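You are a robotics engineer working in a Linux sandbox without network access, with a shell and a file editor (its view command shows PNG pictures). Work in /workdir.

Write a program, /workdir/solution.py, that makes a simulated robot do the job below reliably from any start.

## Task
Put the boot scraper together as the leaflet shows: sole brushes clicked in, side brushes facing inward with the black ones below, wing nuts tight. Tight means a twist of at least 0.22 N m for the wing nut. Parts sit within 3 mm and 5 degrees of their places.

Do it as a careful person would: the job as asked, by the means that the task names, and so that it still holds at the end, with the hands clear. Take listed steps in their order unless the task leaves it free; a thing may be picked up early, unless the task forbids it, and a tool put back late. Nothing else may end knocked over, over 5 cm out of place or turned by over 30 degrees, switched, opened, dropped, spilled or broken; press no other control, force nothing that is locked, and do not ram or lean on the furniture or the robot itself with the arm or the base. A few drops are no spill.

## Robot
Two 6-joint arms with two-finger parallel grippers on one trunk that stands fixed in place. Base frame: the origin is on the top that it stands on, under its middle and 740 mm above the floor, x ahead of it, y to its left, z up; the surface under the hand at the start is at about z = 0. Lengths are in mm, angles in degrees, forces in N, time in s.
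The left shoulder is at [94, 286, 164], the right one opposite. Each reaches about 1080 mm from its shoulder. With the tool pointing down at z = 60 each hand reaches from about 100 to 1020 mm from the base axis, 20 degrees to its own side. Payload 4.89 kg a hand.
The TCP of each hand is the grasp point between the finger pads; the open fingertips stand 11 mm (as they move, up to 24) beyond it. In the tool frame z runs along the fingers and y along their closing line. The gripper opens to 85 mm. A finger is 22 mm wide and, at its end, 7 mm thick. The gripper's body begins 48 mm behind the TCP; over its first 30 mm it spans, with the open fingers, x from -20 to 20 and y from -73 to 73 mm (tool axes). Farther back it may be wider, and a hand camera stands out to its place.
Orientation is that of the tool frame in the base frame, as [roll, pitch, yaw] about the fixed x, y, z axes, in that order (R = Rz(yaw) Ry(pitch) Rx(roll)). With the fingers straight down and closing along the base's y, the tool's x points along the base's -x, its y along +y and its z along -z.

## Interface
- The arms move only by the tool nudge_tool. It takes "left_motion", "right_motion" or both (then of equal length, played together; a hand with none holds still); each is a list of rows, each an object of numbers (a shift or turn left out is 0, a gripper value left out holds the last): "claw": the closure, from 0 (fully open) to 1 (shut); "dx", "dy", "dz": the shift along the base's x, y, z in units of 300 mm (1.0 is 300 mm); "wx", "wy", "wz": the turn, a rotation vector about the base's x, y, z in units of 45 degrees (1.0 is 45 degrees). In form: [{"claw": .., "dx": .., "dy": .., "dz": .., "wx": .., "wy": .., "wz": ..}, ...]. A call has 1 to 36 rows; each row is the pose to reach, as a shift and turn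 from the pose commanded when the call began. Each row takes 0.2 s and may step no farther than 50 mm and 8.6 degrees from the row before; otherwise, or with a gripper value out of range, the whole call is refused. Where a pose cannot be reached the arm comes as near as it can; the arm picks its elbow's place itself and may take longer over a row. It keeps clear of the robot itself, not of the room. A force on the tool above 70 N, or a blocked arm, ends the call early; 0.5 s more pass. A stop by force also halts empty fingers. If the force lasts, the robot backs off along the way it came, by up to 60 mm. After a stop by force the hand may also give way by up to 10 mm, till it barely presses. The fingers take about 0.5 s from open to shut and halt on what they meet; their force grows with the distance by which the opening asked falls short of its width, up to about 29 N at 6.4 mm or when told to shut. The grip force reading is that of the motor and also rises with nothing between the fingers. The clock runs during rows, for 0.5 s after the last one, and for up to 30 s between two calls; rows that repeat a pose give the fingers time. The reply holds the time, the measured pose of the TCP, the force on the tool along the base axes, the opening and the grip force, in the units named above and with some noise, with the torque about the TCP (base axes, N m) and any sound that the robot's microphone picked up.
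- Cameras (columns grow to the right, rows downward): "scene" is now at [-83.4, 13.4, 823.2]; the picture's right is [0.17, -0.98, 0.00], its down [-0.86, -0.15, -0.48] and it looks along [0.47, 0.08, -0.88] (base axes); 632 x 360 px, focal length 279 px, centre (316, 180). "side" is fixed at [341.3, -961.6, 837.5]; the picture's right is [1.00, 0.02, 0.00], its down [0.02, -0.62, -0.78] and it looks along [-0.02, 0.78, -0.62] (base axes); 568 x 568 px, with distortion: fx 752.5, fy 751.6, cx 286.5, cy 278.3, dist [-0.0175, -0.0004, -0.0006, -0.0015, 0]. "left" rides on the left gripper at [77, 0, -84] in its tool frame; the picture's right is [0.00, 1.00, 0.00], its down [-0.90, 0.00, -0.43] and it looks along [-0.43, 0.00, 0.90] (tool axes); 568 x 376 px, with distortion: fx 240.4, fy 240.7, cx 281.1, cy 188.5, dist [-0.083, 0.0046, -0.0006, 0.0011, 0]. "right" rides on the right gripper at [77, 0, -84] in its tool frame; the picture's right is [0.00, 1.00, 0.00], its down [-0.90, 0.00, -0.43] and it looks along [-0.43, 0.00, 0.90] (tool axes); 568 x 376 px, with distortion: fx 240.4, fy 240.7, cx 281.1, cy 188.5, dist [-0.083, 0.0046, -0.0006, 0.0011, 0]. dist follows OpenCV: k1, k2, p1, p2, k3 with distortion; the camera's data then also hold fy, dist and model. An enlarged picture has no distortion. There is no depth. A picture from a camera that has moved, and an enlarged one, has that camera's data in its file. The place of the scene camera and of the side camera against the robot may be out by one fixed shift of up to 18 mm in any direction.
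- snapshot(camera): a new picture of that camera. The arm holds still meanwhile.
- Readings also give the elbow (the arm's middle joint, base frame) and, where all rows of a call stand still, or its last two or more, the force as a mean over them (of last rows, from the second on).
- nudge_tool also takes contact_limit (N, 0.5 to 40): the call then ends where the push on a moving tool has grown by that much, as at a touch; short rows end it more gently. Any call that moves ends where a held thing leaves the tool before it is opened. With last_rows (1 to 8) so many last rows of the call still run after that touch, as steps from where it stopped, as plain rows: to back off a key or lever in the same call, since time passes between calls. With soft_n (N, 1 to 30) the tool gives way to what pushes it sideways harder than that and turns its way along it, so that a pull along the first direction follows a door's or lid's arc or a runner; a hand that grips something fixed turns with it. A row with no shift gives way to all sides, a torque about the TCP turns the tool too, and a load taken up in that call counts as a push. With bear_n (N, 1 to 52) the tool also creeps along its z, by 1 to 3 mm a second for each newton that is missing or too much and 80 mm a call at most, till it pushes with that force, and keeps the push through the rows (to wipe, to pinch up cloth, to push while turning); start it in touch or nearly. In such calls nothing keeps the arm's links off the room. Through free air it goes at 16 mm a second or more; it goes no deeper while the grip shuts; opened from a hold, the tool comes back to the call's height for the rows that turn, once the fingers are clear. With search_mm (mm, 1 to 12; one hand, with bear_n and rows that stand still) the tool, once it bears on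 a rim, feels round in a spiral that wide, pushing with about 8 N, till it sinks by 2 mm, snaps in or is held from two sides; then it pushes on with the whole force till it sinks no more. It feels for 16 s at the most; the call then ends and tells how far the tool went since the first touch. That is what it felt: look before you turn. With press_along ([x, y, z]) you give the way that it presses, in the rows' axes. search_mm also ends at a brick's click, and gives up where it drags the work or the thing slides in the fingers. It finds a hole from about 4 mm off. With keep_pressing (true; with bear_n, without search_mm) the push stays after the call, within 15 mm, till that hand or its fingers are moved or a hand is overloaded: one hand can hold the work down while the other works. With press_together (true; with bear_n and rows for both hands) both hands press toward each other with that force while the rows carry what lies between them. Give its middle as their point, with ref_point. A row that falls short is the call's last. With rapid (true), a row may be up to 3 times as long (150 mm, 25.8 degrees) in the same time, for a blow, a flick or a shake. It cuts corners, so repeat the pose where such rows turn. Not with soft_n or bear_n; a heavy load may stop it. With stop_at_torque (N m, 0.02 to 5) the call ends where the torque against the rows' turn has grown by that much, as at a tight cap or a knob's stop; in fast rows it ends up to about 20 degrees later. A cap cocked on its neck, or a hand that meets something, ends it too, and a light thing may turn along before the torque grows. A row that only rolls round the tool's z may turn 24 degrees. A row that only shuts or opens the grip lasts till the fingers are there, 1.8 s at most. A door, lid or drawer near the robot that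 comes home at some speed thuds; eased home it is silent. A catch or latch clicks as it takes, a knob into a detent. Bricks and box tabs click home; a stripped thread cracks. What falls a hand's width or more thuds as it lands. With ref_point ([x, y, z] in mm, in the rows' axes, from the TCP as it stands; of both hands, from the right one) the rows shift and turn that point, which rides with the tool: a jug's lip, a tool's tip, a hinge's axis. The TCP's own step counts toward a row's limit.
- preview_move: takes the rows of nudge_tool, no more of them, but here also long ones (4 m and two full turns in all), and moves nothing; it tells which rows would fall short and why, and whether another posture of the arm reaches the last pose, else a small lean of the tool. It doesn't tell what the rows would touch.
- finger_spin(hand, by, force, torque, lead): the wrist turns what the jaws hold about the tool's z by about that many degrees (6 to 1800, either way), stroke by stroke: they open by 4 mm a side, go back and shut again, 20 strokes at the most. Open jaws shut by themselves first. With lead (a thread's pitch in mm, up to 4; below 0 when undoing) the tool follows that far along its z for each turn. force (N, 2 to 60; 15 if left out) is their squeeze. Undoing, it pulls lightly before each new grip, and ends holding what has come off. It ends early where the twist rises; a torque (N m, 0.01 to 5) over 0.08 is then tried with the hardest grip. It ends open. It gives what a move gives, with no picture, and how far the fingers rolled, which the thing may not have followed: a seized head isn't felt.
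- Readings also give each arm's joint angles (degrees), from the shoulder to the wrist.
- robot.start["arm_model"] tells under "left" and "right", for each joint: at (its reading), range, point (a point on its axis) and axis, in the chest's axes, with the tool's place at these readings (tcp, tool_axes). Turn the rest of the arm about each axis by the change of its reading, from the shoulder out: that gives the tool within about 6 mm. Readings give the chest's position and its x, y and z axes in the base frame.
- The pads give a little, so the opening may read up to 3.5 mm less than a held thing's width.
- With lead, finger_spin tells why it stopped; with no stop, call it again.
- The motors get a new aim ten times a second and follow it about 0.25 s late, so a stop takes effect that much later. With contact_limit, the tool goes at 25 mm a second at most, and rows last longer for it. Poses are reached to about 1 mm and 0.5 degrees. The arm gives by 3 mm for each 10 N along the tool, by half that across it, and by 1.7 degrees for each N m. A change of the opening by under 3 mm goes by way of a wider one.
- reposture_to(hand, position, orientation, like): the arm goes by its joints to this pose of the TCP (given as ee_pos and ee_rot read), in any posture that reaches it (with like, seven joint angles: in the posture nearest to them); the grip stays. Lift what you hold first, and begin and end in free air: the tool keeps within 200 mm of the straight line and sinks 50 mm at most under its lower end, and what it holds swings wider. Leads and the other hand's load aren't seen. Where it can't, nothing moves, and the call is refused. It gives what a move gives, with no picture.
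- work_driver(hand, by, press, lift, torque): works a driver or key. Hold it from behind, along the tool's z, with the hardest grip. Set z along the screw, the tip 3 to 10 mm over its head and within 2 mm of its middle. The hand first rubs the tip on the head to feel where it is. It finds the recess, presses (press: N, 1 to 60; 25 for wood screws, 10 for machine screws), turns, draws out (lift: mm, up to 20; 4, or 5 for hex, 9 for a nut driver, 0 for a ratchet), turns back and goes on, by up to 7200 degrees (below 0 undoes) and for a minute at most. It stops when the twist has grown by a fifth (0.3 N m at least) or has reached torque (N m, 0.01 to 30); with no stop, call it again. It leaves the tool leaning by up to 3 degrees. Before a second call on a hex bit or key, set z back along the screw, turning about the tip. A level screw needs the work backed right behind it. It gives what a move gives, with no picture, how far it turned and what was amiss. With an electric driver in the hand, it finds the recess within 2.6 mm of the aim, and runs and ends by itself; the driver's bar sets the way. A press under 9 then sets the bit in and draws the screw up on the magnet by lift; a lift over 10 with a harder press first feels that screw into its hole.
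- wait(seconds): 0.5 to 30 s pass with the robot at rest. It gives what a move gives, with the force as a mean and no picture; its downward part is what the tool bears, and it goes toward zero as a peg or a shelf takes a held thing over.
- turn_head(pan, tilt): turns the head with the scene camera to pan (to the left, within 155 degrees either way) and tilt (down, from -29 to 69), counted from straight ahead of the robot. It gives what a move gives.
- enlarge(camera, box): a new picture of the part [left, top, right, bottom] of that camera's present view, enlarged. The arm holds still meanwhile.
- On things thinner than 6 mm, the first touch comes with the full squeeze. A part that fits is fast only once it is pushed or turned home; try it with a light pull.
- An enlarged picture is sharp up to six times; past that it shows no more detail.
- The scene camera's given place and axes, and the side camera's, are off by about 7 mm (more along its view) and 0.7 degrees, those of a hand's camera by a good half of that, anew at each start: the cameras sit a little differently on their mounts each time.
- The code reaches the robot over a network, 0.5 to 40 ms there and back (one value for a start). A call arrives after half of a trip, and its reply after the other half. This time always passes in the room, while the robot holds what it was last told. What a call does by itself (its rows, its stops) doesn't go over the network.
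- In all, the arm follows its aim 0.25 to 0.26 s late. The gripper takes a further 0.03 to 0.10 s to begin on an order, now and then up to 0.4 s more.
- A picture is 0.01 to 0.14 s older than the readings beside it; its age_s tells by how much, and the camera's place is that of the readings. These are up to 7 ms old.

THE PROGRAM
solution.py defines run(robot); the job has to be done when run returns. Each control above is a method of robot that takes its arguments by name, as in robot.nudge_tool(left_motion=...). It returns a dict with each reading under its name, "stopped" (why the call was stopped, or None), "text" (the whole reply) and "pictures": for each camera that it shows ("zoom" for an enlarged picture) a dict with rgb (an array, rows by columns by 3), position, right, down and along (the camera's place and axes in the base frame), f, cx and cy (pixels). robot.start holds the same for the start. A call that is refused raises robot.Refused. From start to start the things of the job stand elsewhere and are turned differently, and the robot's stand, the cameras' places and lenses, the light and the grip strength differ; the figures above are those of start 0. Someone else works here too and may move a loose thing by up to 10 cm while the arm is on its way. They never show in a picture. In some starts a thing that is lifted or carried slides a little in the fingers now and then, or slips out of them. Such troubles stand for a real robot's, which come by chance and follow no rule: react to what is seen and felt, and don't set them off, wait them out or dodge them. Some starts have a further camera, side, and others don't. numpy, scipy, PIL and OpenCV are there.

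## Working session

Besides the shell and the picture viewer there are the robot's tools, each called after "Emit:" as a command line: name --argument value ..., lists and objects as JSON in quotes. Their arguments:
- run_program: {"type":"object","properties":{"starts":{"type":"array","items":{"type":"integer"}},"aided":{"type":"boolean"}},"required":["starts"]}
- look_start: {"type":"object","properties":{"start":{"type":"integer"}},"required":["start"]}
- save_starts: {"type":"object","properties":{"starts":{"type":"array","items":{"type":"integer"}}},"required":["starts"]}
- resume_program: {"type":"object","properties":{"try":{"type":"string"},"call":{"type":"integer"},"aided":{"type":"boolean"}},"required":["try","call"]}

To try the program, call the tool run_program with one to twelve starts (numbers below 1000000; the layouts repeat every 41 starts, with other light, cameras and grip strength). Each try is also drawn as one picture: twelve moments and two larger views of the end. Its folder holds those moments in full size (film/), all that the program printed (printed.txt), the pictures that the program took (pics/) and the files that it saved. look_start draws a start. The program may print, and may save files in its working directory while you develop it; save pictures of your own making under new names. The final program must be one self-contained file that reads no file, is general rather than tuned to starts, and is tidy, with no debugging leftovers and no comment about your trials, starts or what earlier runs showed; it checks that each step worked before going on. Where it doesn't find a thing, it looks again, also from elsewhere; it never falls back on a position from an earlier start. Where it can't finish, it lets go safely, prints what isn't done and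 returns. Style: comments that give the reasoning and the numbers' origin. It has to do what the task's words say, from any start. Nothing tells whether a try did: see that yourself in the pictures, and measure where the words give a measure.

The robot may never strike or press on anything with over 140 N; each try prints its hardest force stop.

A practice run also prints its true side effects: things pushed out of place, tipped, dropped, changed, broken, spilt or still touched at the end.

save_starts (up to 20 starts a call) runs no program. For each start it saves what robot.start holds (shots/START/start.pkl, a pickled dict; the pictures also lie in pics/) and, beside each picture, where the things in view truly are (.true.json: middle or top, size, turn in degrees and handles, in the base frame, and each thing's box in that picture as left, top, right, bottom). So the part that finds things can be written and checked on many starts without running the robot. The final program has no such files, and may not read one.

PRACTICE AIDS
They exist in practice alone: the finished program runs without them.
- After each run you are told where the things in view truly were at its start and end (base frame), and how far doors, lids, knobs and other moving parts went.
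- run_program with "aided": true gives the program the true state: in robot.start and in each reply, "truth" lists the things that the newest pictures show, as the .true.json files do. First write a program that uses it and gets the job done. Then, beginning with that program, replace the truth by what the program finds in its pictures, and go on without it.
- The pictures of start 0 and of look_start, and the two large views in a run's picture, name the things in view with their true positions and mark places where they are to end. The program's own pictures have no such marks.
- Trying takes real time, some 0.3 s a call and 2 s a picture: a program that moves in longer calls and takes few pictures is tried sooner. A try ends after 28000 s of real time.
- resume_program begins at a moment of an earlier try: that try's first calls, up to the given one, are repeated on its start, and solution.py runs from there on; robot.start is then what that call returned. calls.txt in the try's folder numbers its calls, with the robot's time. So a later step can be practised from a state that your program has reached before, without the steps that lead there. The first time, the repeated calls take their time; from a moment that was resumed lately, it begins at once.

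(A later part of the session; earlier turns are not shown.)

```bash
cd /workdir; cat src/p0_head.py src/p1_geom.py src/p2_room.py src/p3_picture.py
```

```text
"""Puts the boot scraper together with two arms, seeing only through the hand cameras.

Lengths are in mm, angles in degrees, forces in N. A pose of a hand is six numbers: the TCP,
the tool's tilt from straight down (a rotation vector about x and y) and its yaw. At yaw 0 the
fingers close along y and the hand camera is on the robot's side of them.
"""
import itertools
from dataclasses import dataclass, replace

import cv2
import numpy as np
from scipy import ndimage
from scipy.optimize import least_squares
from scipy.spatial.transform import Rotation
from scipy.stats import theilslopes

cv2.setNumThreads(1)


# ---------------------------------------------------------------- geometry

UP = np.array([0.0, 0.0, 1.0])
TOOL_DOWN = np.diag([-1.0, 1.0, -1.0])


class Trouble(Exception):
    """A step cannot be finished the way it was begun."""


class BaseLost(Trouble):
    pass


class PartLost(Trouble):
    def __init__(self, message, part):
        super().__init__(message)
        self.part = part


class PartMissing(PartLost):
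    """A closer look does not show the part."""


def rotation(vector):
    return Rotation.from_rotvec(vector, degrees=True).as_matrix()


def rotation_vector(matrix):
    return Rotation.from_matrix(matrix).as_rotvec(degrees=True)


def about_z(angle):
    return rotation(np.multiply.outer(angle, UP))


def heading(angle):
    return np.stack([np.cos(np.radians(angle)), np.sin(np.radians(angle))], -1)


def wrap(angle, period=360.0):
    return (angle + period / 2) % period - period / 2


def norm(vectors):
    return np.linalg.norm(vectors, axis=-1)


def near(xy, points, reach):
    """How many of the points lie within reach of a point."""
    return int((norm(np.reshape(points, (-1, 2)) - xy) < reach).sum())


def make_pose(xy, z, yaw, lean=0.0, roll=0.0):
    """lean turns the tool about its closing line (the wrist away from the camera), roll across."""
    tilt = lean * heading(yaw + 90) + roll * heading(yaw)
    return np.array([xy[0], xy[1], z, tilt[0], tilt[1], yaw], float)


def at_height(pose, z):
    return np.r_[pose[:2], z, pose[3:]]


def lift(height):
    """The change of a pose that raises it."""
    return np.r_[height * UP, 0, 0, 0]


def tool_axes(pose):
    pose = np.asarray(pose, float)
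    tilt = np.concatenate([pose[..., 3:5], np.zeros_like(pose[..., :1])], -1)
    return rotation(tilt) @ about_z(pose[..., 5]) @ TOOL_DOWN


def pose_from(position, axes):
    axis = np.cross(-UP, axes[:, 2])
    tilt = axis / max(norm(axis), 1e-9) * np.degrees(np.arctan2(norm(axis), -axes[2, 2]))
    level = rotation(-tilt) @ axes @ TOOL_DOWN
    return np.r_[position, tilt[:2], np.degrees(np.arctan2(level[1, 0], level[0, 0]))]


def from_tool(poses, points):
    """Points given in the tool frame, in the base frame, for each of the poses."""
    return np.asarray(poses)[..., None, :3] + points @ np.swapaxes(tool_axes(poses), -1, -2)


def stride(step):
    """Length of a change of pose; a row allows 50 mm or 8.6 degrees, so a degree counts 5.8."""
    return np.maximum(norm(step[..., :3]), 5.8 * norm(step[..., 3:]))


# ---------------------------------------------------------------- room and arms

def box(xy, yaw, length, width, top, wedge=False):
    """A box that stands on the table; a wedge rises along its length from nothing to its top."""
    slope = heading(np.degrees(np.arctan2(top, length))) if wedge else (0, 0)
    return [xy[0], xy[1], *heading(yaw), length / 2, width / 2, top, *slope]


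def box_distance(points, boxes):
    """Distance of each point from the nearest of the boxes."""
    x, y, cos, sin, half_length, half_width, top, run, rise = np.asarray(boxes, np.float32).T
    px, py, pz = np.moveaxis(np.asarray(points, np.float32), -1, 0)[..., None]
    along, across = (px - x) * cos + (py - y) * sin, (py - y) * cos - (px - x) * sin
    outside = np.sqrt(np.maximum(np.abs(along) - half_length, 0) ** 2 + np.maximum(pz - top, 0) ** 2
                      + np.maximum(np.abs(across) - half_width, 0) ** 2)
    return np.maximum(outside, pz * run - (along + half_length) * rise).min(-1)


def on_table(xy):
    return np.concatenate([xy, np.zeros_like(xy[..., :1])], -1)


def sphere_gap(centres, radii, others, other_radii):
    gaps = norm(centres[..., :, None, :] - others[..., None, :, :])
    return (gaps - radii[:, None] - other_radii).min((-1, -2))


def fingertip(width):
    """How far the tips stand beyond the TCP: they swing on 57 mm links, 11 mm when open."""
    return 11 + 57.15 * (np.sqrt(1 - ((width / 2 - 5.75) / 57.15) ** 2) - 0.766)


# Camera, the box opposite it, body, knuckles and fingers as spheres in the tool frame (x, y, z, radius).
HAND_SPHERES = np.array([[82, 0, -107, 30], [-45, 0, -108, 30], [0, 0, -135, 45], [0, 0, -95, 45],
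                         [0, -49, -80, 22], [0, 49, -80, 22], [0, -48, -42, 24], [0, 48, -42, 24],
                         [0, -28, 5, 20], [0, 28, 5, 20]], float)
CAMERA_AT = np.array([77.0, 0.0, -84.0])


class Linkage:
    """Where the links of one arm go for a pose of its hand, with the elbow up.

    The lengths are those of robot.start["arm_model"]. The forearm swings in a plane through the
    first axis; the upper arm and the tool lie 138 and 134 mm beside it, toward the other arm.
    """
    UPPER, FORE, WRIST, TOOL, ASIDE = 425.0, 392.0, 100.0, 242.0, 134.0

    def __init__(self, shoulder):
        self.shoulder = np.asarray(shoulder, float)
        self.inward = -np.sign(self.shoulder[1])

    def bearing(self, poses):
        """Direction of the arm's plane; the last joint stands at the hand's yaw less this."""
        wrist = (poses[..., :3] - self.TOOL * tool_axes(poses)[..., 2] - self.shoulder)[..., :2]
        aside = np.arcsin(np.minimum(self.ASIDE / norm(wrist), 1))
        return np.degrees(np.arctan2(wrist[..., 1], wrist[..., 0]) - self.inward * aside)

    def unwound(self, poses):
        """The same poses, with the yaw counted the way the last joint gets there."""
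        poses = np.array(poses, float)
        bearing = self.bearing(poses)
        poses[..., 5] = bearing + wrap(poses[..., 5] - bearing)
        return poses

    def spheres(self, poses):
        """Centres (pose by sphere), radii, and how far each pose is from what the arm cannot do."""
        poses = np.atleast_2d(poses)
        axes = tool_axes(poses)
        tool = axes[:, :, 2]
        out = np.c_[heading(self.bearing(poses)), np.zeros(len(poses))]
        left = np.cross(UP, out)
        aside = self.inward * left
        wrist2 = poses[:, :3] - self.TOOL * tool
        link = np.cross(tool, left)
        link /= norm(link)[:, None]
        wrist1 = wrist2 - self.WRIST * link - self.ASIDE * aside
        reach = wrist1 - self.shoulder
        span = norm(reach)
        bend = (self.UPPER ** 2 + span ** 2 - self.FORE ** 2) / (2 * self.UPPER * span)
        rise = np.arctan2(reach[:, 2], (reach * out).sum(1)) + np.arccos(np.clip(bend, -1, 1))
        elbow = self.shoulder + self.UPPER * (np.cos(rise)[:, None] * out + np.outer(np.sin(rise), UP))
        shoulder = self.shoulder + 0 * out

        def rod(start, end, radius, count):
            shares = np.linspace(0, 1, count)[:, None]
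            return start[:, None] + shares * (end - start)[:, None], np.full(count, radius)

        # Radii of the housings, as seen beside lengths that are known.
        root = [rod(shoulder - 140 * UP, shoulder + 20 * UP, 64.0, 3),
                rod(shoulder + 50 * aside, shoulder + 150 * aside, 61.0, 3),
                rod(shoulder + 138 * aside, elbow + 138 * aside, 52.0, 10)]
        middle = [rod(elbow + 20 * aside, elbow + 147 * aside, 60.0, 3),
                  rod(elbow + 7 * aside, wrist1 + 7 * aside, 42.0, 10)]
        end = [rod(wrist1 - 13 * aside, wrist1 + 90 * aside, 44.0, 3),
               rod(wrist2 - 110 * link, wrist2, 44.0, 3),
               rod(wrist2 - 20 * tool, wrist2 + 60 * tool, 44.0, 3),
               (from_tool(poses, HAND_SPHERES[:, :3]), HAND_SPHERES[:, 3])]

        def joined(rods):
            return np.concatenate([c for c, _ in rods], 1), np.concatenate([r for _, r in rods])

        # The last joint ends at 175 degrees and the elbow's ends leave a span of 118 to 817 mm.
        # preview_move refuses poses in which these spheres come within 25 mm of the arm's own root.
        spin = np.degrees(np.arccos(np.clip(-(axes[:, :, 0] * link).sum(1), -1, 1)))
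        slack = np.min([2 * (168 - spin), 2 * (810 - span), span - 130, 2 * (175 - np.degrees(rise)),
                        norm((wrist2 - self.shoulder)[:, :2]) - self.ASIDE - 20,
                        sphere_gap(*joined(end), *joined(root)) - 25], 0)
        return (*joined(root + middle + end), slack)

# ---------------------------------------------------------------- pictures

class Camera:
    """What is learnt about a hand camera: how it sits off its given place, and its colour cast."""

    def __init__(self):
        self.mount = np.zeros(6)  # shift and turn, in the camera's own axes
        self.table_tint = None


class Picture:
    def __init__(self, data, camera):
        self.rgb = np.asarray(data["rgb"])
        self.camera = camera
        self.given_place = np.array(data["position"], float)
        self.given_axes = np.array([data["right"], data["down"], data["along"]], float).T
        self.focal = np.array([data["f"], data.get("fy") or data["f"]], float)
        self.centre = np.array([data["cx"], data["cy"]], float)
        self.distortion = np.array(data["dist"], float) if "dist" in data else np.zeros(5)
        self.hidden = np.zeros(self.rgb.shape[:2], np.uint8)  # where the robot is in the way

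    @property
    def place(self):
        return self.given_place + self.given_axes @ self.camera.mount[:3]

    @property
    def axes(self):
        return self.given_axes @ rotation(self.camera.mount[3:])

    def project(self, points):
        """Pixels of points; those behind or far beside the camera get a pixel far outside."""
        local = (np.asarray(points, float) - self.place) @ self.axes
        depth = np.maximum(local[..., 2], 1e-3)
        x, y = local[..., 0] / depth, local[..., 1] / depth
        k1, k2, p1, p2, _ = self.distortion
        r2 = np.minimum(x * x + y * y, 4.0)
        gain = 1 + k1 * r2 + k2 * r2 * r2
        pixels = np.stack([x * gain + 2 * p1 * x * y + p2 * (r2 + 2 * x * x),
                           y * gain + 2 * p2 * x * y + p1 * (r2 + 2 * y * y)], -1)
        return np.clip(pixels * self.focal + self.centre, -1e4, 1e4)

    def shows(self, points):
        column, row = np.moveaxis(np.round(self.project(points)).astype(int), -1, 0)
        rows, columns = self.hidden.shape
        inside = (column > 1) & (column < columns - 2) & (row > 1) & (row < rows - 2)
        return inside & (self.hidden[np.clip(row, 0, rows - 1), np.clip(column, 0, columns - 1)] == 0)

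    def pixel_size(self, point):
        return ((point - self.place) @ self.axes[:, 2]) / self.focal[0]

    def rays(self, pixels):
        lens = np.array([[self.focal[0], 0, self.centre[0]], [0, self.focal[1], self.centre[1]], [0, 0, 1]])
        flat = cv2.undistortPoints(np.reshape(pixels, (-1, 1, 2)).astype(float), lens, self.distortion)[:, 0]
        rays = np.c_[flat, np.ones(len(flat))] @ self.axes.T
        return (rays / norm(rays)[:, None]).reshape(*np.shape(pixels)[:-1], 3)

    def hide_spheres(self, centres, radii):
        rows, columns = self.hidden.shape
        coarse = np.stack(np.meshgrid(np.linspace(0, columns, 72), np.linspace(0, rows, 48)), -1)
        views = centres - self.place
        hit = self.rays(coarse) @ views.T > np.sqrt(np.maximum(norm(views) ** 2 - radii ** 2, 1))
        self.hidden |= cv2.resize(hit.any(-1).astype(np.uint8), (columns, rows))

    def hide(self, corners):
        cv2.fillConvexPoly(self.hidden, cv2.convexHull(self.project(corners).astype(np.int32)), 1)

    def sample(self, points, blur=0.0):
        """Colours at a grid of points, smoothed over so many pixels."""
        image = self.rgb.astype(np.float32)
        if blur > 0.3:
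            image = cv2.GaussianBlur(image, (0, 0), blur)
        return cv2.remap(image, self.project(points).astype(np.float32), None, cv2.INTER_LINEAR,
                         borderMode=cv2.BORDER_REPLICATE)


def tints(rgb):
    """Red and blue against green, and green itself, as logarithms: shade changes only the last."""
    log = np.log(np.asarray(rgb, np.float32) + 2)
    return np.stack([log[..., 0] - log[..., 1], log[..., 2] - log[..., 1], log[..., 1]], -1)


def learn_table_tint(picture):
    """Table and paper are the two big smooth surfaces in view, and the table is the yellower."""
    tint = tints(cv2.GaussianBlur(picture.rgb.astype(np.float32), (0, 0), 1.5))
    slope = np.hypot(*np.gradient(tint[..., 2]))
    smooth = tint[(cv2.blur(slope, (7, 7)) < 0.008) & (tint[..., 2] > np.log(40))]
    counts, reds, blues = np.histogram2d(smooth[:, 0], smooth[:, 1], 120, [[-0.6, 0.6]] * 2)
    counts = ndimage.gaussian_filter(counts, 1.5)
    peaks = np.argwhere((counts == ndimage.maximum_filter(counts, 7)) & (counts > 0.4 * counts.max()))
    red, blue = peaks[np.argmin(peaks[:, 1])]
    near = smooth[norm(smooth[:, :2] - [reds[red] + 0.005, blues[blue] + 0.005]) < 0.04]
    picture.camera.table_tint = np.median(near, 0)


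class Plan:
    """The table seen from straight above at one height, pieced together from pictures.

    Columns run along x and rows along y. Each cell comes from the picture that sees it most
    steeply and sharply, and holds its tints less those of the bare table.
    """

    def __init__(self, pictures, low, high, z, cell):
        self.low, self.cell = np.asarray(low, float), cell
        self.xy = np.stack(np.meshgrid(np.arange(low[0], high[0], cell), np.arange(low[1], high[1], cell)), -1)
        points = on_table(self.xy) + z * UP
        self.tint = np.zeros(points.shape, np.float32)
        best, glare = np.zeros(points.shape[:2]), np.zeros(points.shape[:2], bool)
        for picture in pictures:
            rays = picture.place - points
            worth = picture.shows(points) * (rays[..., 2] / norm(rays)) ** 3 * picture.focal[0] / rays[..., 2]
            rgb = picture.sample(points, max(0.5 * cell * worth.max(), 0.7))
            better = worth > best
            self.tint[better] = tints(rgb[better]) - picture.camera.table_tint
            best[better], glare[better] = worth[better], rgb[better][:, 0] > 250
        self.seen = best > 0
        self.glare = self.opened(glare & (self.tint[..., 1] > -0.05), 24)  # overexposed table turns white

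    def opened(self, mask, narrowest):
        square = np.ones((int(narrowest / self.cell) | 1,) * 2, np.uint8)
        return cv2.morphologyEx(mask.astype(np.uint8), cv2.MORPH_OPEN, square) > 0

    def patches(self, mask, narrowest, least_area):
        """The cells' places for each connected patch of a mask, without thin bits and small ones."""
        labels, count = ndimage.label(self.opened(mask & self.seen, narrowest))
        patches = [self.xy[labels == i + 1] for i in range(count)]
        return [patch for patch in patches if len(patch) * self.cell ** 2 > least_area]


def table_corner(pictures):
    """The far and the left edge of the table, as far as the pictures show bare table."""
    plan = Plan(pictures, (0, -700), (1100, 1200), 0, 4.0)
    patches = plan.patches((norm(plan.tint[..., :2]) < 0.055) & (plan.tint[..., 2] > -1.2), 20, 5000)
    if not patches:
        raise Trouble("the table is not in view")
    return np.percentile(np.concatenate(patches), 99.7, axis=0)
```

```bash
cd /workdir; cat src/p4_hand.py src/p5_things.py
```

```text
# ---------------------------------------------------------------- hands

TRAVEL_Z = 180.0  # TCP height at which any held part clears the studs with room to spare
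MARGIN = 14.0  # kept between an arm and the room; long rows stray by up to 8 mm
SIGHT = 13.0  # the middle of the view that the fingers leave free lies this far off the tool's z
NOTHING = np.zeros((0, 4))


def finger_points(width):
    """Outline of the two fingers in the tool frame: 22 mm wide, 7 mm thick at the tip."""
    rings = [(0, 11, 7), (6, 11, 12.5), (20, 11, 13.5), (33, 12, 17), (42, 14, 32), (62, 20, 36)]
    return np.array([[[x * half, side * min(width / 2 + y * thick, 73), fingertip(width) - back]
                      for back, half, thick in rings for x in (-1, 0, 1) for y in (0, 1)]
                     for side in (-1, 1)])


class Hand:
    """One arm: its readings, its motions and its camera."""

    def __init__(self, robot, side, room):
        self.robot, self.side, self.room = robot, side, room
        start = robot.start
        self.arm = Linkage(np.add(start["arm_model"][side]["point"][0], start["chest position"]))
        self.camera = Camera()
        self.other = None
        self.grip = None  # on the part that it carries
        self.heard = ""
        self.shunned = []  # poses at which something went wrong
        self.read(start)
        self.first_pose = self.pose
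        self.aim = self.pose  # the pose commanded, from which rows are counted
        self.parked = False

    def read(self, reply):
        self.reply = reply
        axes = Rotation.from_euler("xyz", reply[self.side + "_ee_rot"], degrees=True).as_matrix()
        self.pose = self.arm.unwound(pose_from(reply[self.side + "_ee_pos"], axes))
        self.force = np.array(reply[self.side + "_wrist_force"], float)
        self.moment = np.array(reply[self.side + "_moment"], float)
        self.width = reply[self.side + "_gripper_width"]
        self.heard += " ".join(line for line in reply["text"].splitlines() if line.startswith("heard"))

    # -- single calls

    def follow(self, poses, width=None, **options):
        """One call through the poses. Returns whether it ran to its end."""
        poses = np.atleast_2d(poses)
        shifts = (poses[:, :3] - self.aim[:3]) / 300
        turns = rotation_vector(tool_axes(poses) @ tool_axes(self.aim).T) / 45
        rows = [dict(zip(("dx", "dy", "dz", "wx", "wy", "wz"), row.tolist())) for row in np.c_[shifts, turns]]
        if width is not None:
            rows[0]["claw"] = float(1 - width / 85)
        try:
            self.read(self.robot.nudge_tool(**{self.side + "_motion": rows}, **options))
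        except self.robot.Refused as refusal:
            raise Trouble(f"a move was refused: {refusal}") from refusal
        self.parked = False
        stopped, goal = bool(self.reply["stopped"]), self.arm.unwound(poses[-1])
        if "bear_n" in options:  # the tool has crept down, and a search has led it sideways too
            goal = self.pose if "search_mm" in options else at_height(goal, self.pose[2])
        if not stopped and stride(self.pose - goal) > 25:
            self.shunned.append(goal)
            stopped = True
        self.aim = self.pose if stopped else goal
        self.check_grip()
        return not stopped

    def check_grip(self):
        grip = self.grip
        if grip is None or self.width > grip.width - 5:
            return
        self.grip = None
        self.hold(3)  # time for empty fingers to shut
        if self.width < 2:
            raise PartLost(f"the {grip.kind.name} has slipped out of the fingers", grip.part(self.pose))
        self.grip = replace(grip, width=self.width, askew=True)
        raise Trouble(f"the {grip.kind.name} has turned in the fingers")

    def hold(self, rows=1, width=None, **options):
        return self.follow([self.aim] * rows, width, **options)

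    def line(self, goal, width=None, step=45.0, ease=False, **options):
        """A straight move. The arm strays the more the longer its last rows, so ease shortens them."""
        start = self.aim
        length = stride(goal - start)
        rests, last = [0.0], 1.0 if ease else step
        while rests[-1] + last < length:
            rests.append(rests[-1] + last)
            last = min(1.5 * last, step)
        poses = [goal + (start - goal) * rest / max(length, 1e-9) for rest in reversed(rests)]
        # 20 rows turn by less than half a turn, beyond which a rotation vector is ambiguous.
        return all(self.follow(poses[i:i + 20], width, **options) for i in range(0, len(poses), 20))

    def creep(self, goal, force=7.0):
        """A slow, straight move among things, which ends at a touch. Returns whether it got there."""
        return self.line(self.arm.unwound(goal), step=10, ease=True, contact_limit=force)

    def settle(self, goal, tolerance=0.55):
        if not self.creep(goal):
            raise Trouble("the hand met something")
        self.correct(goal, tolerance)

    def correct(self, goal, tolerance=0.55):
        """The aim has steps of 1 mm and 0.5 degrees; this mends it by the readings, but not against a push."""
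        goal = self.arm.unwound(goal)
        for _ in range(10):
            error = goal - self.pose
            worst = max(np.abs((error[:3] @ tool_axes(goal))[:2]).max(), abs(error[2]) / 2,
                        np.abs(error[3:]).max() * 1.75)
            if worst < tolerance or norm(self.force[:2]) > 4:
                break
            self.follow(self.aim + 0.7 * error)

    def roll(self, angle, drop=0.0, **options):
        """Turns about the tool's own axis, for which a row allows 24 degrees."""
        count = int(abs(angle) / 23) + 1
        return self.follow(self.aim + np.outer(np.arange(1, count + 1) / count, [0, 0, -drop, 0, 0, angle]), **options)

    def sink(self, z, force):
        """Lets the tool bear down with a force, till it is at a height or sinks no more.

        Returns how far it stays above that height. It sinks by 1.8 mm a second for each newton.
        """
        before = np.inf
        while z + 1.5 < self.pose[2] < before - 0.5:
            before = self.pose[2]
            self.hold(int(np.clip((before - z) / (0.36 * force) - 1, 2, 12)), bear_n=force, press_along=[0, 0, -1])
        return self.pose[2] - z

    def tug(self):
        """Whether what is in the fingers stays where it is under a light pull."""
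        return not self.follow([self.pose + lift(0.5 * i) for i in range(1, 11)], contact_limit=2.5)

    def let_go(self):
        self.grip = None
        self.hold(1, min(self.width + 8, 85))

    def rise(self, z=TRAVEL_Z):
        """Straight up, slowly at first, since the fingers may be between things."""
        start = self.aim
        heights = start[2] + np.cumsum(np.minimum(2 * 1.25 ** np.arange(35), 45))
        if z > start[2]:
            self.follow([at_height(start, h) for h in heights[heights < z]] + [at_height(start, z)])

    def lift_out(self):
        """Rises with a part. One that lies under the bulge of a shoulder is first drawn aside."""
        shifts = np.pad(np.r_[[[0, 0]], ring(15), ring(30), ring(50)], ((0, 0), (0, 4)))
        furniture = self.room.furniture()
        gaps = np.array([self.room_left(np.linspace(self.aim + shift + lift(40), at_height(self.aim + shift, TRAVEL_Z), 6),
                                        boxes=furniture, fingers=False).min() for shift in shifts])
        shift = shifts[np.argmax(np.minimum(gaps, 1) - 0.05 * norm(shifts))]
        if shift.any():
            self.creep(self.aim + shift + lift(15))
        self.rise()

    # -- free ways

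    def room_left(self, poses, load=None, boxes=None, other=None, fingers=True):
        """Least gap at each pose between this arm and everything else, its own limits included."""
        poses = np.atleast_2d(poses)
        if load is None:
            load = NOTHING if self.grip is None else self.grip.load()
        centres, radii, slack = self.arm.spheres(poses)
        others, other_radii, _ = self.other.arm.spheres(self.other.park_pose() if other is None else other)
        # The arms keep about 20 mm between these spheres by themselves, and stop there.
        gaps = [slack, sphere_gap(centres[:, 6:], radii[6:], others, other_radii) - 22,
                (centres[:, 6:-4, 2] - radii[6:-4]).min(1)]  # the table
        boxes = self.room.boxes() if boxes is None else boxes
        moving = slice(6, None if fingers else -4)  # the first six make up the shoulder
        gaps.append((box_distance(centres[:, moving], boxes) - radii[moving]).min(1))
        if len(load):
            carried = from_tool(poses, load[:, :3])
            gaps += [(box_distance(carried, boxes) - load[:, 3]).min(1),
                     sphere_gap(carried, load[:, 3], centres[:, :29], radii[:29]),  # up to the wrist
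                     sphere_gap(carried, load[:, 3], others, other_radii)]
        gaps = np.min(gaps, 0)
        for shunned in self.shunned:  # and all that lies under it
            gaps[(stride(at_height(shunned, 0) - poses * [1, 1, 0, 1, 1, 1]) < 10) & (poses[:, 2] < shunned[2] + 10)] = 0
        return gaps

    def park_pose(self):
        """High above its own shoulder, where the other arm passes underneath."""
        return make_pose(self.arm.shoulder[:2] + [250, 100 * self.arm.inward], 620, 0)

    def route(self, start, goal, other=None):
        """The corners of a short, clear way, or None."""
        ends = start, goal = self.arm.unwound([start, goal])
        boxes = self.room.boxes()
        tight = np.maximum(self.room_left(ends, None, boxes, other), -15) - 3

        def clear(poses):
            # Near an end that lies closer to something, the margin grows from what is there.
            needed = np.minimum(MARGIN, (tight + 0.1 * stride(poses[:, None] - ends)).min(1))
            return self.room_left(poses, None, boxes, other) >= needed

        def joins(a, b):
            return clear(np.linspace(a, b, int(stride(b - a) / 20) + 2)[1:]).all()

        if joins(start, goal):
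            return [goal]
        middle = (start + goal) / 2
        spots = [start[:2], goal[:2], middle[:2]] + [
            self.arm.shoulder[:2] + reach * heading(angle * self.arm.inward)
            for reach, angle in itertools.product((260, 360, 470), (-30, -5, 20, 45, 70))]
        turns = [start[3:], goal[3:], middle[3:], start[3:] * UP, goal[3:] * UP]
        stops = self.arm.unwound([np.r_[xy, z, turn] for xy, z, turn in
                                  itertools.product(spots, (200, 270, 350, 450, 560), turns)])
        stops = np.unique(stops[clear(stops)].round(1), axis=0)
        # Ways grow from both ends, by way of the stops with the least detour first, till they meet.
        trees = [[start]], [[goal]]
        for stop in sorted(stops, key=lambda stop: stride(stop - ends).sum() + 0.3 * norm(stop[:3] - ends[:, :3]).sum()):
            links = [next((way for way in tree[:1] + sorted(tree[1:], key=lambda way: stride(way[-1] - stop))[:3]
                           if joins(way[-1], stop)), None) for tree in trees]
            if all(links):
                way, corners = links[0] + [stop] + links[1][::-1], [0]
                while corners[-1] < len(way) - 1:  # leaves out the corners that are not needed
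                    corners.append(next((i for i in range(len(way) - 1, corners[-1] + 1, -1)
                                         if joins(way[corners[-1]], way[i])), corners[-1] + 1))
                return [way[i] for i in corners[1:]]
            for tree, link in zip(trees, links):
                tree += [link + [stop]] if link else []
        return None

    def travel(self, goal, width=None):
        """Goes to a pose in free air by a clear way, the other arm having made room."""
        self.other.park()
        self._travel(goal, width, self.other.pose)

    def park(self):
        if not self.parked:
            self._travel(self.park_pose(), None, self.other.pose)
            self.parked = True

    def _travel(self, goal, width, other):
        way = self.route(self.aim, goal, other)
        if way is None:
            raise Trouble(f"no clear way for the {self.side} arm")
        for corner in way:
            needed = stride(corner - self.aim) > 0.5 or width is not None
            if needed and not self.line(corner, width, ease=self.room_left(corner)[0] < 2 * MARGIN):
                raise Trouble(f"the {self.side} arm was held up on its way")
            width = None

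    def first_clear(self, poses, costs):
        """The cheapest of some poses in free air at which the arm is clear, or None."""
        order = np.argsort(costs)
        for chunk in np.array_split(order, len(order) // 60 + 1):
            clear = chunk[self.room_left(poses[chunk]) >= MARGIN + 4]
            if len(clear):
                return clear[0]
        return None

    def viewpoint(self, target, distance, lowest=TRAVEL_Z):
        """A pose from which the camera sees a point from as nearly above as the room allows.

        Returns the pose and by how many degrees the view is off the vertical, or None.
        """
        ways = np.array(list(itertools.product(range(-180, 180, 20), (-24, -12, 0, 12, 24), range(-36, 37, 12))))
        poses = np.array([make_pose((0, 0), 0, yaw, SIGHT + lean, roll) for yaw, lean, roll in ways])
        sight = np.array([-np.sin(np.radians(SIGHT)), 0, np.cos(np.radians(SIGHT))])
        poses[:, :3] = target - tool_axes(poses) @ (CAMERA_AT + distance * sight)
        poses[:, 2] = np.maximum(poses[:, 2], lowest)
        poses = self.arm.unwound(poses)
        slant = norm(ways[:, 1:])
        best = self.first_clear(poses, slant + 0.1 * np.abs(poses[:, 5] - self.pose[5]))
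        return None if best is None else (poses[best], slant[best])

    # -- pictures

    def picture_from(self, data, pose=None):
        """A picture with the places marked in which the arms and the own fingers hide the table."""
        pose = self.pose if pose is None else pose
        picture = Picture(data, self.camera)
        centres, radii, _ = self.arm.spheres(pose)
        picture.hide_spheres(centres[0, :-13], radii[:-13] + 12)  # the last 13 are the hand itself
        centres, radii, _ = self.other.arm.spheres(self.other.pose)
        picture.hide_spheres(centres[0], radii + 12)
        for finger in from_tool(pose, finger_points(self.width).reshape(-1, 3)).reshape(2, -1, 6, 3):
            for lower, upper in zip(finger, finger[1:]):
                picture.hide(np.r_[lower, upper])
        picture.hide(from_tool(pose, np.array(list(itertools.product((-20, 20), (-73, 73), (-46, -62))))))  # the body
        return picture

    def view(self, pose):
        """What the camera would take in at a pose, as a picture whose colours mean nothing."""
        data = self.robot.start["pictures"][self.side]
        turn = tool_axes(pose) @ tool_axes(self.first_pose).T
        moved = {axis: turn @ data[axis] for axis in ("right", "down", "along")}
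        moved["position"] = pose[:3] + turn @ (data["position"] - self.first_pose[:3])
        return self.picture_from({**data, **moved}, pose)

    def snapshot(self):
        return self.picture_from(self.robot.snapshot(camera=self.side)["pictures"][self.side])

    def zoom(self, points):
        """An enlarged picture that takes in the points, as far as they lie in the camera's view."""
        view = self.view(self.pose)
        size = np.array(view.rgb.shape[1::-1], float)
        pixels = np.clip(view.project(np.reshape(points, (-1, 3))), 0, size)
        low, high = pixels.min(0), pixels.max(0)
        extent = np.minimum(np.maximum(high - low, size / 6), size)  # sharp up to six times
        low = np.clip((low + high - extent) / 2, 0, size - extent)
        frame = [int(value) for value in np.r_[low, low + extent]]
        return self.picture_from(self.robot.enlarge(camera=self.side, box=frame)["pictures"]["zoom"])


# ---------------------------------------------------------------- the kit

@dataclass(frozen=True)
class Kind:
    """Sizes as measured on the parts; the fingers always close across the width."""
    name: str
    length: float
    width: float
    height: float
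    opening: float  # of the fingers on their way down
    tips: float  # height of the fingertips over the part's underside in the grip
    tipped_from: "Kind" = None

    @property
    def standing(self):
        return self.tipped_from or self


# The tips keep above the fences (6 high), the bar's slots (20) and the sole brushes beside
# the black side brushes (8); sleeves and nuts are held low, where they stay upright best.
SOLE = Kind("sole brush", 130, 36, 36, 52, 5.0)
BAR = Kind("scraper bar", 130, 12, 42, 30, 17.5)
SLEEVE = Kind("sleeve", 18, 18, 28, 36, 4.0)
BLACK = Kind("black side brush", 156, 53, 26, 66, 11.0)
YELLOW = Kind("yellow side brush", 156, 53, 26, 66, 11.0)
NUT = Kind("wing nut", 39, 17, 21, 34, 3.0)
KIT = {SOLE: 2, BAR: 1, SLEEVE: 4, BLACK: 2, YELLOW: 2, NUT: 4}
# A part that has fallen may lie tipped over about its length, with its top to the left.
LYING = {kind: Kind(kind.name, kind.length, kind.height, kind.width, kind.height + 16, kind.tips, kind)
         for kind in (SOLE, SLEEVE, NUT)}

# In the frame of the base: x along its long side, y away from the end with the bar's slots.
PLATE_SIZE, PLATE_TOP, STUD_TOP = (244, 200), 13.0, 100.4
STUDS = np.array([[-95, -35], [-95, 65], [95, -35], [95, 65]], float)


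@dataclass
class Thing:
    """A part or the base. yaw runs along its length; a side brush's bristles point left of it."""
    kind: Kind
    xy: np.ndarray
    yaw: float
    z: float = 0.0  # of its underside
    score: float = 0.0
    astray: bool = False  # it may lie tipped over, or on the scraper

    def points(self, local):
        """Points given in the thing's own frame, in the robot's."""
        return np.r_[self.xy, self.z] + np.asarray(local, float) @ about_z(self.yaw).T

    def corners(self, spare=0.0):
        half = np.array([self.kind.length / 2 + spare, self.kind.width / 2 + spare])
        return self.points(list(itertools.product(*np.outer(half, (-1, 1)), (0, self.kind.height))))

    def spine(self):
        """Points along its middle, such that balls of its half width round them make up its shape."""
        count = int(np.ceil(self.kind.length / self.kind.width))
        half = max(self.kind.length - self.kind.width, 0) / 2
        return self.points([[x, 0, self.kind.height / 2] for x in np.linspace(-half, half, count)])

    def box(self, width=None):
        return box(self.xy, self.yaw, self.kind.length, width or self.kind.width, self.z + self.kind.height)


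BASE = Kind("base", *PLATE_SIZE, PLATE_TOP, 0, 0)


def stud_tops(base):
    return base.points(np.c_[STUDS, np.full(4, STUD_TOP)])


@dataclass(frozen=True)
class Place:
    """Where a part belongs, in the frame of the base."""
    kind: Kind
    xy: tuple
    z: float
    yaws: tuple

    def on(self, base, yaw=None):
        yaw = self.yaws[0] if yaw is None else yaw
        return Thing(self.kind, base.points([*self.xy, 0])[:2], base.yaw + yaw, base.z + self.z)


ANY_YAW = tuple(range(0, 360, 15))
# The leaflet's steps. Each layer on the studs starts at the top of the one below.
STEPS = [[Place(SOLE, (x, 21), 13, (90, 270)) for x in (-31, 31)],
         [Place(BAR, (0, -81), 13, (0, 180))],
         [Place(SLEEVE, tuple(stud), 13, ANY_YAW) for stud in STUDS],
         [Place(BLACK, (side * 81.5, 15), 41, (side * 90,)) for side in (-1, 1)],
         [Place(YELLOW, (side * 81.5, 15), 67, (side * 90,)) for side in (-1, 1)],
         [Place(NUT, tuple(stud), 93, ANY_YAW) for stud in STUDS]]


class Room:
    """All that the arms have to keep clear of, as boxes."""

    def __init__(self):
        self.corner = None  # of the table; walls rise right behind its far and its left edge
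        self.fixtures = []
        self.clutter = []
        self.base = None
        self.filled = []  # the places that hold their part
        self.loose = []
        self.foreign = np.zeros((0, 2))  # places that other things covered from the start
        self.searches = 0
        self.let_downs = []  # things that were not what or where they seemed

    def missing(self, kind):
        return KIT[kind] - sum(place.kind is kind for place in self.filled)

    def exchange(self, part, *others):
        self.loose = [other for other in self.loose if other is not part] + list(others)

    def empty_places(self):
        return [place for place in itertools.chain(*STEPS) if place not in self.filled]

    def furniture(self):
        far, left = self.corner + 10
        walls = [box((far + 500, 0), 0, 1000, 5000, 5000), box((0, left + 500), 0, 5000, 1000, 5000)]
        # The head's pole leans back from a foot under the robot's middle.
        mast = [box((0, 0), 0, 110, 110, 135), box((-70, 0), 180, 240, 44, 950, wedge=True)]
        return walls + mast + self.fixtures

    def scraper(self, studs=STUDS):
        if self.base is None:
            return []
        shapes = [((0, 0), *PLATE_SIZE, PLATE_TOP), ((0, -81), 144, 24, 33),  # plate, slots, fences
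                  ((-31, 21), 44, 138, 19), ((31, 21), 44, 138, 19)]
        shapes += [(stud, 9, 9, STUD_TOP) for stud in studs]
        boxes = [box(self.base.points([*xy, 0]), self.base.yaw, *size) for xy, *size in shapes]
        for place in self.filled:  # a nut may point any way
            boxes.append(place.on(self.base).box(NUT.length if place.kind is NUT else None))
        return boxes

    def support(self, part):
        """How high a part lies whose two halves each rest on the highest thing under them."""
        points = on_table(part.points(np.outer(np.linspace(-0.45, 0.45, 8), [part.kind.length, 0, 0]))[:, :2])
        tops = [shape[6] * (box_distance(points, [shape]) < part.kind.width / 3) for shape in self.scraper(())]
        return np.reshape(np.max(tops, 0), (2, -1)).max(1).mean()

    def boxes(self, without=None):
        return self.furniture() + self.scraper() + self.clutter + [
            part.box() for part in self.loose if part is not without]
```

```bash
cd /workdir; cat src/p6_find.py src/p7_fit.py
```

```text
# ---------------------------------------------------------------- finding things by their colours

def ramp(value, low, high):
    return np.clip((value - low) / (high - low), 0, 1)


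def surfaces(plan):
    """How much each cell looks like each material, 0 to 1.

    Red and blue tint against the table's, as measured: wood 0.16, -0.18; yellow bristles and brass
    0.17, -0.7; steel -0.05, 0.16; paper -0.04, 0.12; the base -0.26, 0.05; red bristles 0.2 to
    0.7, -0.2. Bristles that are black or red are also darker than any shadow.
    """
    bare = plan.tint[plan.seen & (norm(plan.tint[..., :2]) < 0.08) & (plan.tint[..., 2] > -1.2)]
    here = np.median(bare, 0) if len(bare) > 0.1 * plan.seen.size else 0  # the light differs from place to place
    red, blue, light = np.moveaxis((plan.tint - here) * ~plan.glare[..., None], -1, 0)
    dark, golden, green = ramp(light, -0.8, -1.15), ramp(blue, -0.3, -0.45), ramp(red, -0.12, -0.19)
    table = ramp(np.hypot(red, blue), 0.09, 0.045) * ramp(light, -1.6, -1.2)
    return {"table": table,
            "green": green * ramp(blue, 0.2, 0.14),
            "ground": np.maximum(table, green),
            "gap": 0.4 + 0.6 * np.maximum(table, green),  # may hold a neighbour's side, seen at a slant
            "grey": ramp(blue - red, 0.05, 0.14) * (1 - green) * ramp(light, -1.3, -1.0),
            "wood": ramp(red, 0.06, 0.11) * ramp(red, 0.32, 0.26) * (1 - golden) * ramp(light, -1.4, -1.0),
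            "golden": golden * ramp(red, 0.42, 0.3),
            "black": dark * ramp(red, 0.15, 0.06) * (1 - green),
            "red": dark * ramp(red, 0.06, 0.16) * ramp(blue, -0.6, -0.4),
            "filled": 1 - table}


def grid(xs, ys):
    return np.array(list(itertools.product(xs, ys)), float)


def spread(half, count):
    return np.linspace(-half, half, count)


def ring(radius, count=12):
    return radius * heading(np.arange(count) * 360 / count)


def frame(half_length, half_width, count):
    return np.r_[grid(spread(half_length, count), (-half_width, half_width)),
                 grid((-half_length, half_length), spread(half_width * 0.6, count))]


def both_sides(*points):
    return np.r_[points, np.multiply(points, (-1, 1))]


def side_brush_pattern(bristles):
    return 24, 360, [(bristles, grid(spread(68, 9), (4, 13, 22))), ("wood", grid(spread(74, 8), (-23, -13, -4))),
                     ("gap", np.r_[grid((-85, 85), (-20, -6, 10)), grid(spread(60, 4), (-34, 34))])]


# For each kind: the height at which it is looked for, the turn after which it looks the same, and
# the places in its own frame that have to show a certain material.
PATTERNS = {
    BASE: (13, 180, [("green", frame(115, 94, 7)), ("filled", grid(spread(90, 4), spread(70, 4))),
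                     ("table", frame(129, 107, 7))]),
    BLACK: side_brush_pattern("black"),
    YELLOW: side_brush_pattern("golden"),
    SOLE: (28, 180, [("red", grid(spread(57, 9), (-12, 0, 12))), ("gap", frame(74, 26, 4))]),
    BAR: (42, 180, [("grey", grid(spread(62, 14), (0,))), ("ground", grid(spread(55, 5), (-13,))),
                    ("ground", grid(spread(55, 5), (13,))), ("ground", grid((-72, 72, -80, 80), (0,)))]),
    NUT: (13, 180, [("golden", ring(5.5, 8)), ("golden", grid((-16, -12, 12, 16), (0,))),
                    ("ground", np.r_[grid((-16, 16), (-10, 10)), grid((0,), (-15, 15)), grid((-28, 28), (0,))])]),
    SLEEVE: (28, 0, [("grey", ring(6.5)), ("ground", ring(14))]),
    LYING[SOLE]: (30, 360, [("wood", grid(spread(60, 8), (-15, -10, -5))), ("red", grid(spread(55, 9), (3, 9, 15))),
                            ("gap", frame(74, 26, 4))]),
    LYING[SLEEVE]: (9, 180, [("grey", grid((-6, 0, 6), spread(11.5, 5))), ("ground", grid((-13, 13), spread(11, 3))),
                             ("ground", grid((-5, 5), (-19, 19)))]),
    LYING[NUT]: (7, 360, [("golden", grid((-5, 0, 5), (-9, -4))), ("golden", both_sides((11, -1), (14, 3), (17, 5), (15, 7))),
                          ("ground", both_sides((3, 8), (14, -9), (19, -4), (24, 5), (15, 14), (4, -17)))]),
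}
# A match is the product of a pattern's shares. Below these, other things can match as well as parts.
SURE_MATCH = {BASE: 0.55, BLACK: 0.5, YELLOW: 0.5, SOLE: 0.65, BAR: 0.8, NUT: 0.68, SLEEVE: 0.88,
              LYING[SOLE]: 0.6, LYING[SLEEVE]: 0.85, LYING[NUT]: 0.65}
LEAST_MATCH = 0.3


def find(kind, pictures, centre, reach, taken, z=0.0):
    """Things of a kind with their middle within reach of a point, to a few mm, the best first.

    Places inside the boxes of taken are left out.
    """
    height, period, pattern = PATTERNS[kind]
    cell = float(np.clip(kind.standing.width / 12, 1.5, 4))
    half = reach + 0.8 * kind.length + 20
    plan = Plan(pictures, centre - half, centre + half, z + height, cell)
    looks = {name: np.where(plan.seen, look, 0.3).astype(np.float32) for name, look in surfaces(plan).items()}

    def match(places, yaws):
        """The score at each place for each yaw."""
        scores = 1.0
        for name, points in pattern:
            at = (places[:, None, None] + points @ about_z(yaws)[:, :2, :2].swapaxes(1, 2) - plan.low) / cell
            shares = cv2.remap(looks[name], at.reshape(len(places), -1, 2).astype(np.float32),
                               None, cv2.INTER_LINEAR)
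            scores = scores * shares.reshape(at.shape[:-1]).mean(-1)
        return scores

    size = int(min(kind.width, 100) / cell) | 1
    likely = (cv2.blur(looks[pattern[0][0]] * plan.seen, (size, size)) > 0.12) & (norm(plan.xy - centre) < reach)
    if kind.standing in (SLEEVE, BAR):  # steel parts stand in the open, unlike the like-coloured paper
        likely &= cv2.blur(looks["ground"], (3 * size, 3 * size)) > 0.45
    if kind is BAR:
        likely &= looks["grey"] > 0.6
    spacing = 1 if kind is SLEEVE else 2
    places = plan.xy[::spacing, ::spacing][likely[::spacing, ::spacing]]
    places = places[box_distance(on_table(places) + height * UP / 4, taken) > 0]
    yaw_step = 300 * spacing * cell / 2.5 / max(kind.length, kind.width)
    yaws = np.arange(0, period or 1, yaw_step)
    if not len(places):
        return []
    scores = np.concatenate([match(chunk, yaws) for chunk in np.array_split(places, len(places) // 500 + 1)])
    found = []
    while scores.max() > LEAST_MATCH / 2 and len(found) < 8:
        place, yaw = np.unravel_index(scores.argmax(), scores.shape)
        near = places[place] + grid(spread(4 * cell, 13), spread(4 * cell, 13))
        turns = yaws[yaw] + spread(yaw_step, 9) * bool(period)
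        fine = match(near, turns)
        weights = np.maximum(fine - 0.93 * fine.max(), 0)  # the middle of a flat top
        thing = Thing(kind, weights.sum(1) @ near / weights.sum(), weights.sum(0) @ turns / weights.sum(),
                      z, float(fine.max()))
        scores[box_distance(on_table(places), [thing.box()]) < kind.width / 2] = 0
        scores[place] = 0
        found.append(thing)
    return sorted((thing for thing in found if thing.score > LEAST_MATCH), key=lambda thing: -thing.score)


def find_astray(room, kind, pictures, centre, reach):
    """Parts of a kind that may have fallen: standing or lying, on the table or on the scraper."""
    tops = {PLATE_TOP} | {place.z + place.kind.height for place in room.filled if place.kind in (SOLE, BLACK, YELLOW)}
    levels = [0, *tops] if norm(centre - room.base.xy) < reach + 160 else [0]
    fitted = [place.on(room.base).box(kind.length if kind is NUT else None) for place in room.filled if place.kind is kind]
    found = []
    for variant, z in itertools.product({kind, LYING.get(kind, kind)}, levels):
        for part in find(variant, pictures, centre, reach, room.furniture(), z):
            part.z, part.astray = room.support(part), True
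            known = any(box_distance(on_table(part.spine()[:, :2]), [shape]).max() < 5 for shape in fitted)
            if abs(part.z - z) < 20 and not known:
                found.append(part)
    return found


def easels(plan):
    """Wedges for the leaflets, which lean back on easels that reach to the table's far edge."""
    far = plan.xy[..., 0].max()
    paper = (plan.tint[..., 1] - plan.tint[..., 0] > 0.085) & (plan.xy[..., 0] > far - 260)
    paper[:, -1] = paper[0] = True  # closes the printed figures that the plan's border cuts
    wedges = []
    for patch in plan.patches(ndimage.binary_fill_holes(paper), 60, 10000):
        rows = np.unique(patch[:, 1])
        fronts = np.array([patch[patch[:, 1] == y, 0].min() for y in rows])
        at_front = fronts < np.percentile(fronts, 20) + 25  # farther back, the sheet hides more than it covers
        rows, fronts = rows[at_front], fronts[at_front]
        slope = theilslopes(fronts, rows)[0] if np.ptp(rows) > 300 else 0.0
        yaw = -np.degrees(np.arctan(slope))
        # The sheet is 420 wide and rises 265 over 193; the plan may end before its right side does.
        right, left = min(rows.min(), rows.max() - 420), rows.max()
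        front = np.array([np.median(fronts - slope * rows) + slope * (left + right) / 2, (left + right) / 2])
        wedges.append(box(front + (193 / 2 - plan.cell) * heading(yaw), yaw, 193, left - right + 6, 265, wedge=True))
        wedges.append(box(front + 220 * heading(yaw), yaw, 60, left - right + 6, 265))
    return wedges


def clutter(plan, known):
    """Boxes round the other strongly coloured things, taken to be as high as the highest part."""
    other = (norm(plan.tint[..., :2]) > 0.2) | (plan.tint[..., 2] < -1.5)
    patches = [patch for patch in plan.patches(other, 5, 100)
               if np.median(box_distance(on_table(patch), known)) > 12 and patch[:, 0].min() < plan.xy[..., 0].max() - 180]
    shapes = [cv2.minAreaRect(patch.astype(np.float32)) for patch in patches]
    return [box(middle, yaw, size[0] + 4, size[1] + 4, 42) for middle, size, yaw in shapes]


def sort_out(candidates, wanted):
    """The likeliest things that don't overlap, the big ones first, as many as are wanted of a kind."""
    kept = []
    for thing in sorted(candidates, key=lambda thing: -thing.score - thing.kind.standing.width / 100):
        kind = thing.kind.standing
        free = all(box_distance(on_table(thing.xy), [other.box()]) > kind.width / 3 for other in kept)
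        if free and sum(other.kind.standing is kind for other in kept) < wanted(kind):
            kept.append(thing)
    return kept


# ---------------------------------------------------------------- measuring things by their edges

def line_edge(start, end, z, count, weight=1.0, foot=None):
    """Rows of x, y, z, z of the foot, outward normal and weight; the outside is on the right.

    An edge with a foot is an outline: seen from its outside, it lies at the foot of the upright face.
    """
    along = np.subtract(end, start)
    normal = np.array([along[1], -along[0]]) / norm(along)
    rest = [z, z if foot is None else foot, *normal, weight / count]
    return np.c_[np.linspace(start, end, count), np.tile(rest, (count, 1))]


def round_edge(centre, radius, z, weight=1.0, foot=None, angles=np.arange(0, 360, 10)):
    rest = np.ones((len(angles), 1))
    return np.c_[centre + radius * heading(angles), z * rest, (z if foot is None else foot) * rest,
                 heading(angles), weight / len(angles) * rest]


def both_ends(edges):
    """The edges, and the same turned by half a turn."""
    return np.r_[edges, edges * [-1, -1, 1, 1, -1, -1, 1]]


@dataclass(frozen=True, eq=False)
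class Outline:
    """Edges of a thing. inside tells which way the tints change on entering it, if that is known."""
    edges: np.ndarray
    inside: tuple = None
    blur: float = 0.25


HUB_ANGLES = np.r_[25:156:10]
SIDE_BRUSH_OUTLINE = Outline(np.r_[round_edge((-50, -13.5), 5, 26), round_edge((50, -13.5), 5, 26),
                                   line_edge((-70, -0.5), (70, -0.5), 26, 30, 0.5)], blur=0.5)
OUTLINES = {
    BLACK: SIDE_BRUSH_OUTLINE,
    YELLOW: SIDE_BRUSH_OUTLINE,
    SOLE: Outline(both_ends(np.r_[line_edge((65, -15), (65, 15), 16, 25, foot=0),
                                  line_edge((-55, -18), (62, -18), 16, 40, foot=0)]), (1, -0.7, 0), 0.5),
    BAR: Outline(both_ends(np.r_[line_edge((65, -2), (65, 2), 42, 9, 0.5),
                                 line_edge((-60, -2.8), (60, -2.8), 42, 40)]), (-1, 1, 0), 0.4),
    SLEEVE: Outline(np.r_[round_edge((0, 0), 8.9, 28), round_edge((0, 0), 4.6, 28, 0.6)]),
    NUT: Outline(both_ends(np.r_[round_edge((0, 0), 8.4, 10.5, foot=0, angles=HUB_ANGLES),
                                 line_edge((11, -2), (17, -2), 17, 6, 0.15, foot=10),
                                 line_edge((17, 2), (11, 2), 17, 6, 0.15, foot=10)]), (0.1, -0.35, 0)),
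}
TURN_REACH = {BLACK: 3, YELLOW: 3, SOLE: 3, BAR: 3, SLEEVE: 0, NUT: 8}  # by how much find can be out
LEAST_FIT = {BLACK: 0.5, YELLOW: 0.5, SOLE: 0.25, BAR: 0.3, SLEEVE: 0.45, NUT: 0.3}  # 60 % of a usual fit
# A stud's top is a plain disc: an edge round it, and none inside.
STUD_OUTLINE = Outline(np.r_[round_edge((0, 0), 3, 0), round_edge((0, 0), 1.9, 0, -0.5),
                             round_edge((0, 0), 0.9, 0, -0.3)], blur=0.15)


def measure(picture, thing, outline, reach, turn=0.0):
    """The thing moved to where its edges fit the picture best, with the fit as its score (0 to 1).

    reach is how far to search, along and across the thing, and turn by how many degrees.
    """
    pixel = picture.pixel_size(thing.points(outline.edges[:, :3]).mean(0))
    reach = np.broadcast_to(np.asarray(reach, float), 2)
    radius = norm(outline.edges[:, :2]).max()
    step = max(1.5 * outline.blur, pixel, reach.max() / 20)
    spans, score = np.r_[reach, np.radians(turn) * radius], 0.0
    while step > 0.015:
        if step >= outline.blur / 3 or not score:
            blur = max(max(outline.blur, 0.7 * step) / pixel, 0.9)
            tint = tints(cv2.GaussianBlur(picture.rgb.astype(np.float32), (0, 0), blur) + 8)
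            tint = tint * [2, 2, 1] if outline.inside is None else tint @ np.array(outline.inside)[:, None]
            # Scaled so that a clean step of the tints by 1 gives 1, whatever the blur.
            slopes = [2.5 * blur * slope.astype(np.float32) for slope in np.gradient(tint, axis=(1, 0))]
        local, foot = outline.edges[:, :3].copy(), outline.edges[:, 3]
        normals, weights = on_table(outline.edges[:, 4:6]) @ about_z(thing.yaw).T, outline.edges[:, 6]
        facing = ((picture.place - thing.points(local)) * normals).sum(1) > 0
        local[facing, 2] = foot[facing]
        points = thing.points(local)
        pixels = picture.project(points)
        across = (picture.project(points + np.cross(UP, normals)) - pixels) @ [[0, -1], [1, 0]]
        across *= np.sign((across * (picture.project(points + normals) - pixels)).sum(1))[:, None] / norm(across)[:, None]
        # How the pixels move for a mm along, a mm across, and a turn by a mm at the radius.
        motions = [on_table(heading(thing.yaw)), on_table(heading(thing.yaw + 90)),
                   np.cross(UP, points - on_table(thing.xy)) / radius]
        moves = np.stack([(picture.project(points + m) - picture.project(points - m)) / 2 for m in motions])
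        trials = np.array(list(itertools.product(*[step * np.arange(-n, n + 1) for n in np.ceil(spans / step)])))
        scores = []
        for chunk in np.array_split(trials, len(trials) // 4000 + 1):
            at = (pixels + np.tensordot(chunk, moves, 1)).astype(np.float32)
            change = sum(cv2.remap(slope, at, None, cv2.INTER_LINEAR).reshape(*at.shape[:2], -1)
                         * across[:, axis, None].astype(np.float32) for axis, slope in enumerate(slopes))
            change = norm(change) if outline.inside is None else np.maximum(-change[..., 0], 0)
            scores.append(change / (change + 0.1) @ (weights * picture.shows(points)))
        scores = np.concatenate(scores)
        best, score = trials[scores.argmax()], scores.max() / max(weights[weights > 0].sum(), 1e-9) + 1e-9
        thing = replace(thing, xy=thing.points([*best[:2], 0])[:2], yaw=thing.yaw + np.degrees(best[2] / radius))
        spans, step = np.minimum(spans, step), step / 3
    return replace(thing, score=float(score))



@dataclass
class Sighting:
    """Where the top of a stud shows in a picture."""
    picture: Picture
    index: int
    pixel: np.ndarray
    weight: float = 1.0

    def miss(self, base):
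        top = stud_tops(base)[self.index]
        return (self.picture.project(top) - self.pixel) * self.picture.pixel_size(top) * self.weight


def sight_stud(picture, base, index, reach):
    top = stud_tops(base)[index]
    stud = measure(picture, Thing(BASE, top[:2], 0, top[2]), STUD_OUTLINE, reach)
    whole = picture.shows(stud.points(on_table(ring(4.5)))).all()
    # Tops fit with 0.4 and more, other things with 0.32 at most.
    return [Sighting(picture, index, picture.project(stud.points([0, 0, 0])))] if whole and stud.score > 0.35 else []


def fit_base(base, sightings, cameras=()):
    """The base where the sightings put it. Cameras that are named have their mounts fitted too."""
    def moved(change):
        for i, camera in enumerate(cameras):
            camera.mount = change[4 + 6 * i:10 + 6 * i]
        return replace(base, xy=base.xy + change[:2], yaw=base.yaw + change[2], z=base.z + change[3])

    # What to expect: a mount is out by 4 mm and half a degree, a sighting by 0.15 mm.
    leeway = np.r_[50, 50, 10, 1 if cameras else 0.01, np.tile([4, 4, 4, 0.5, 0.5, 0.5], len(cameras))]

    def misses(change):
        trial = moved(change)
        return np.concatenate([sighting.miss(trial) for sighting in sightings] + [0.15 * change / leeway])

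    change = np.zeros(len(leeway))
    for loss, scale in (("soft_l1", 1.0), ("cauchy", 0.3)):
        change = least_squares(misses, change, loss=loss, f_scale=scale, x_scale=leeway).x
    return moved(change)
```

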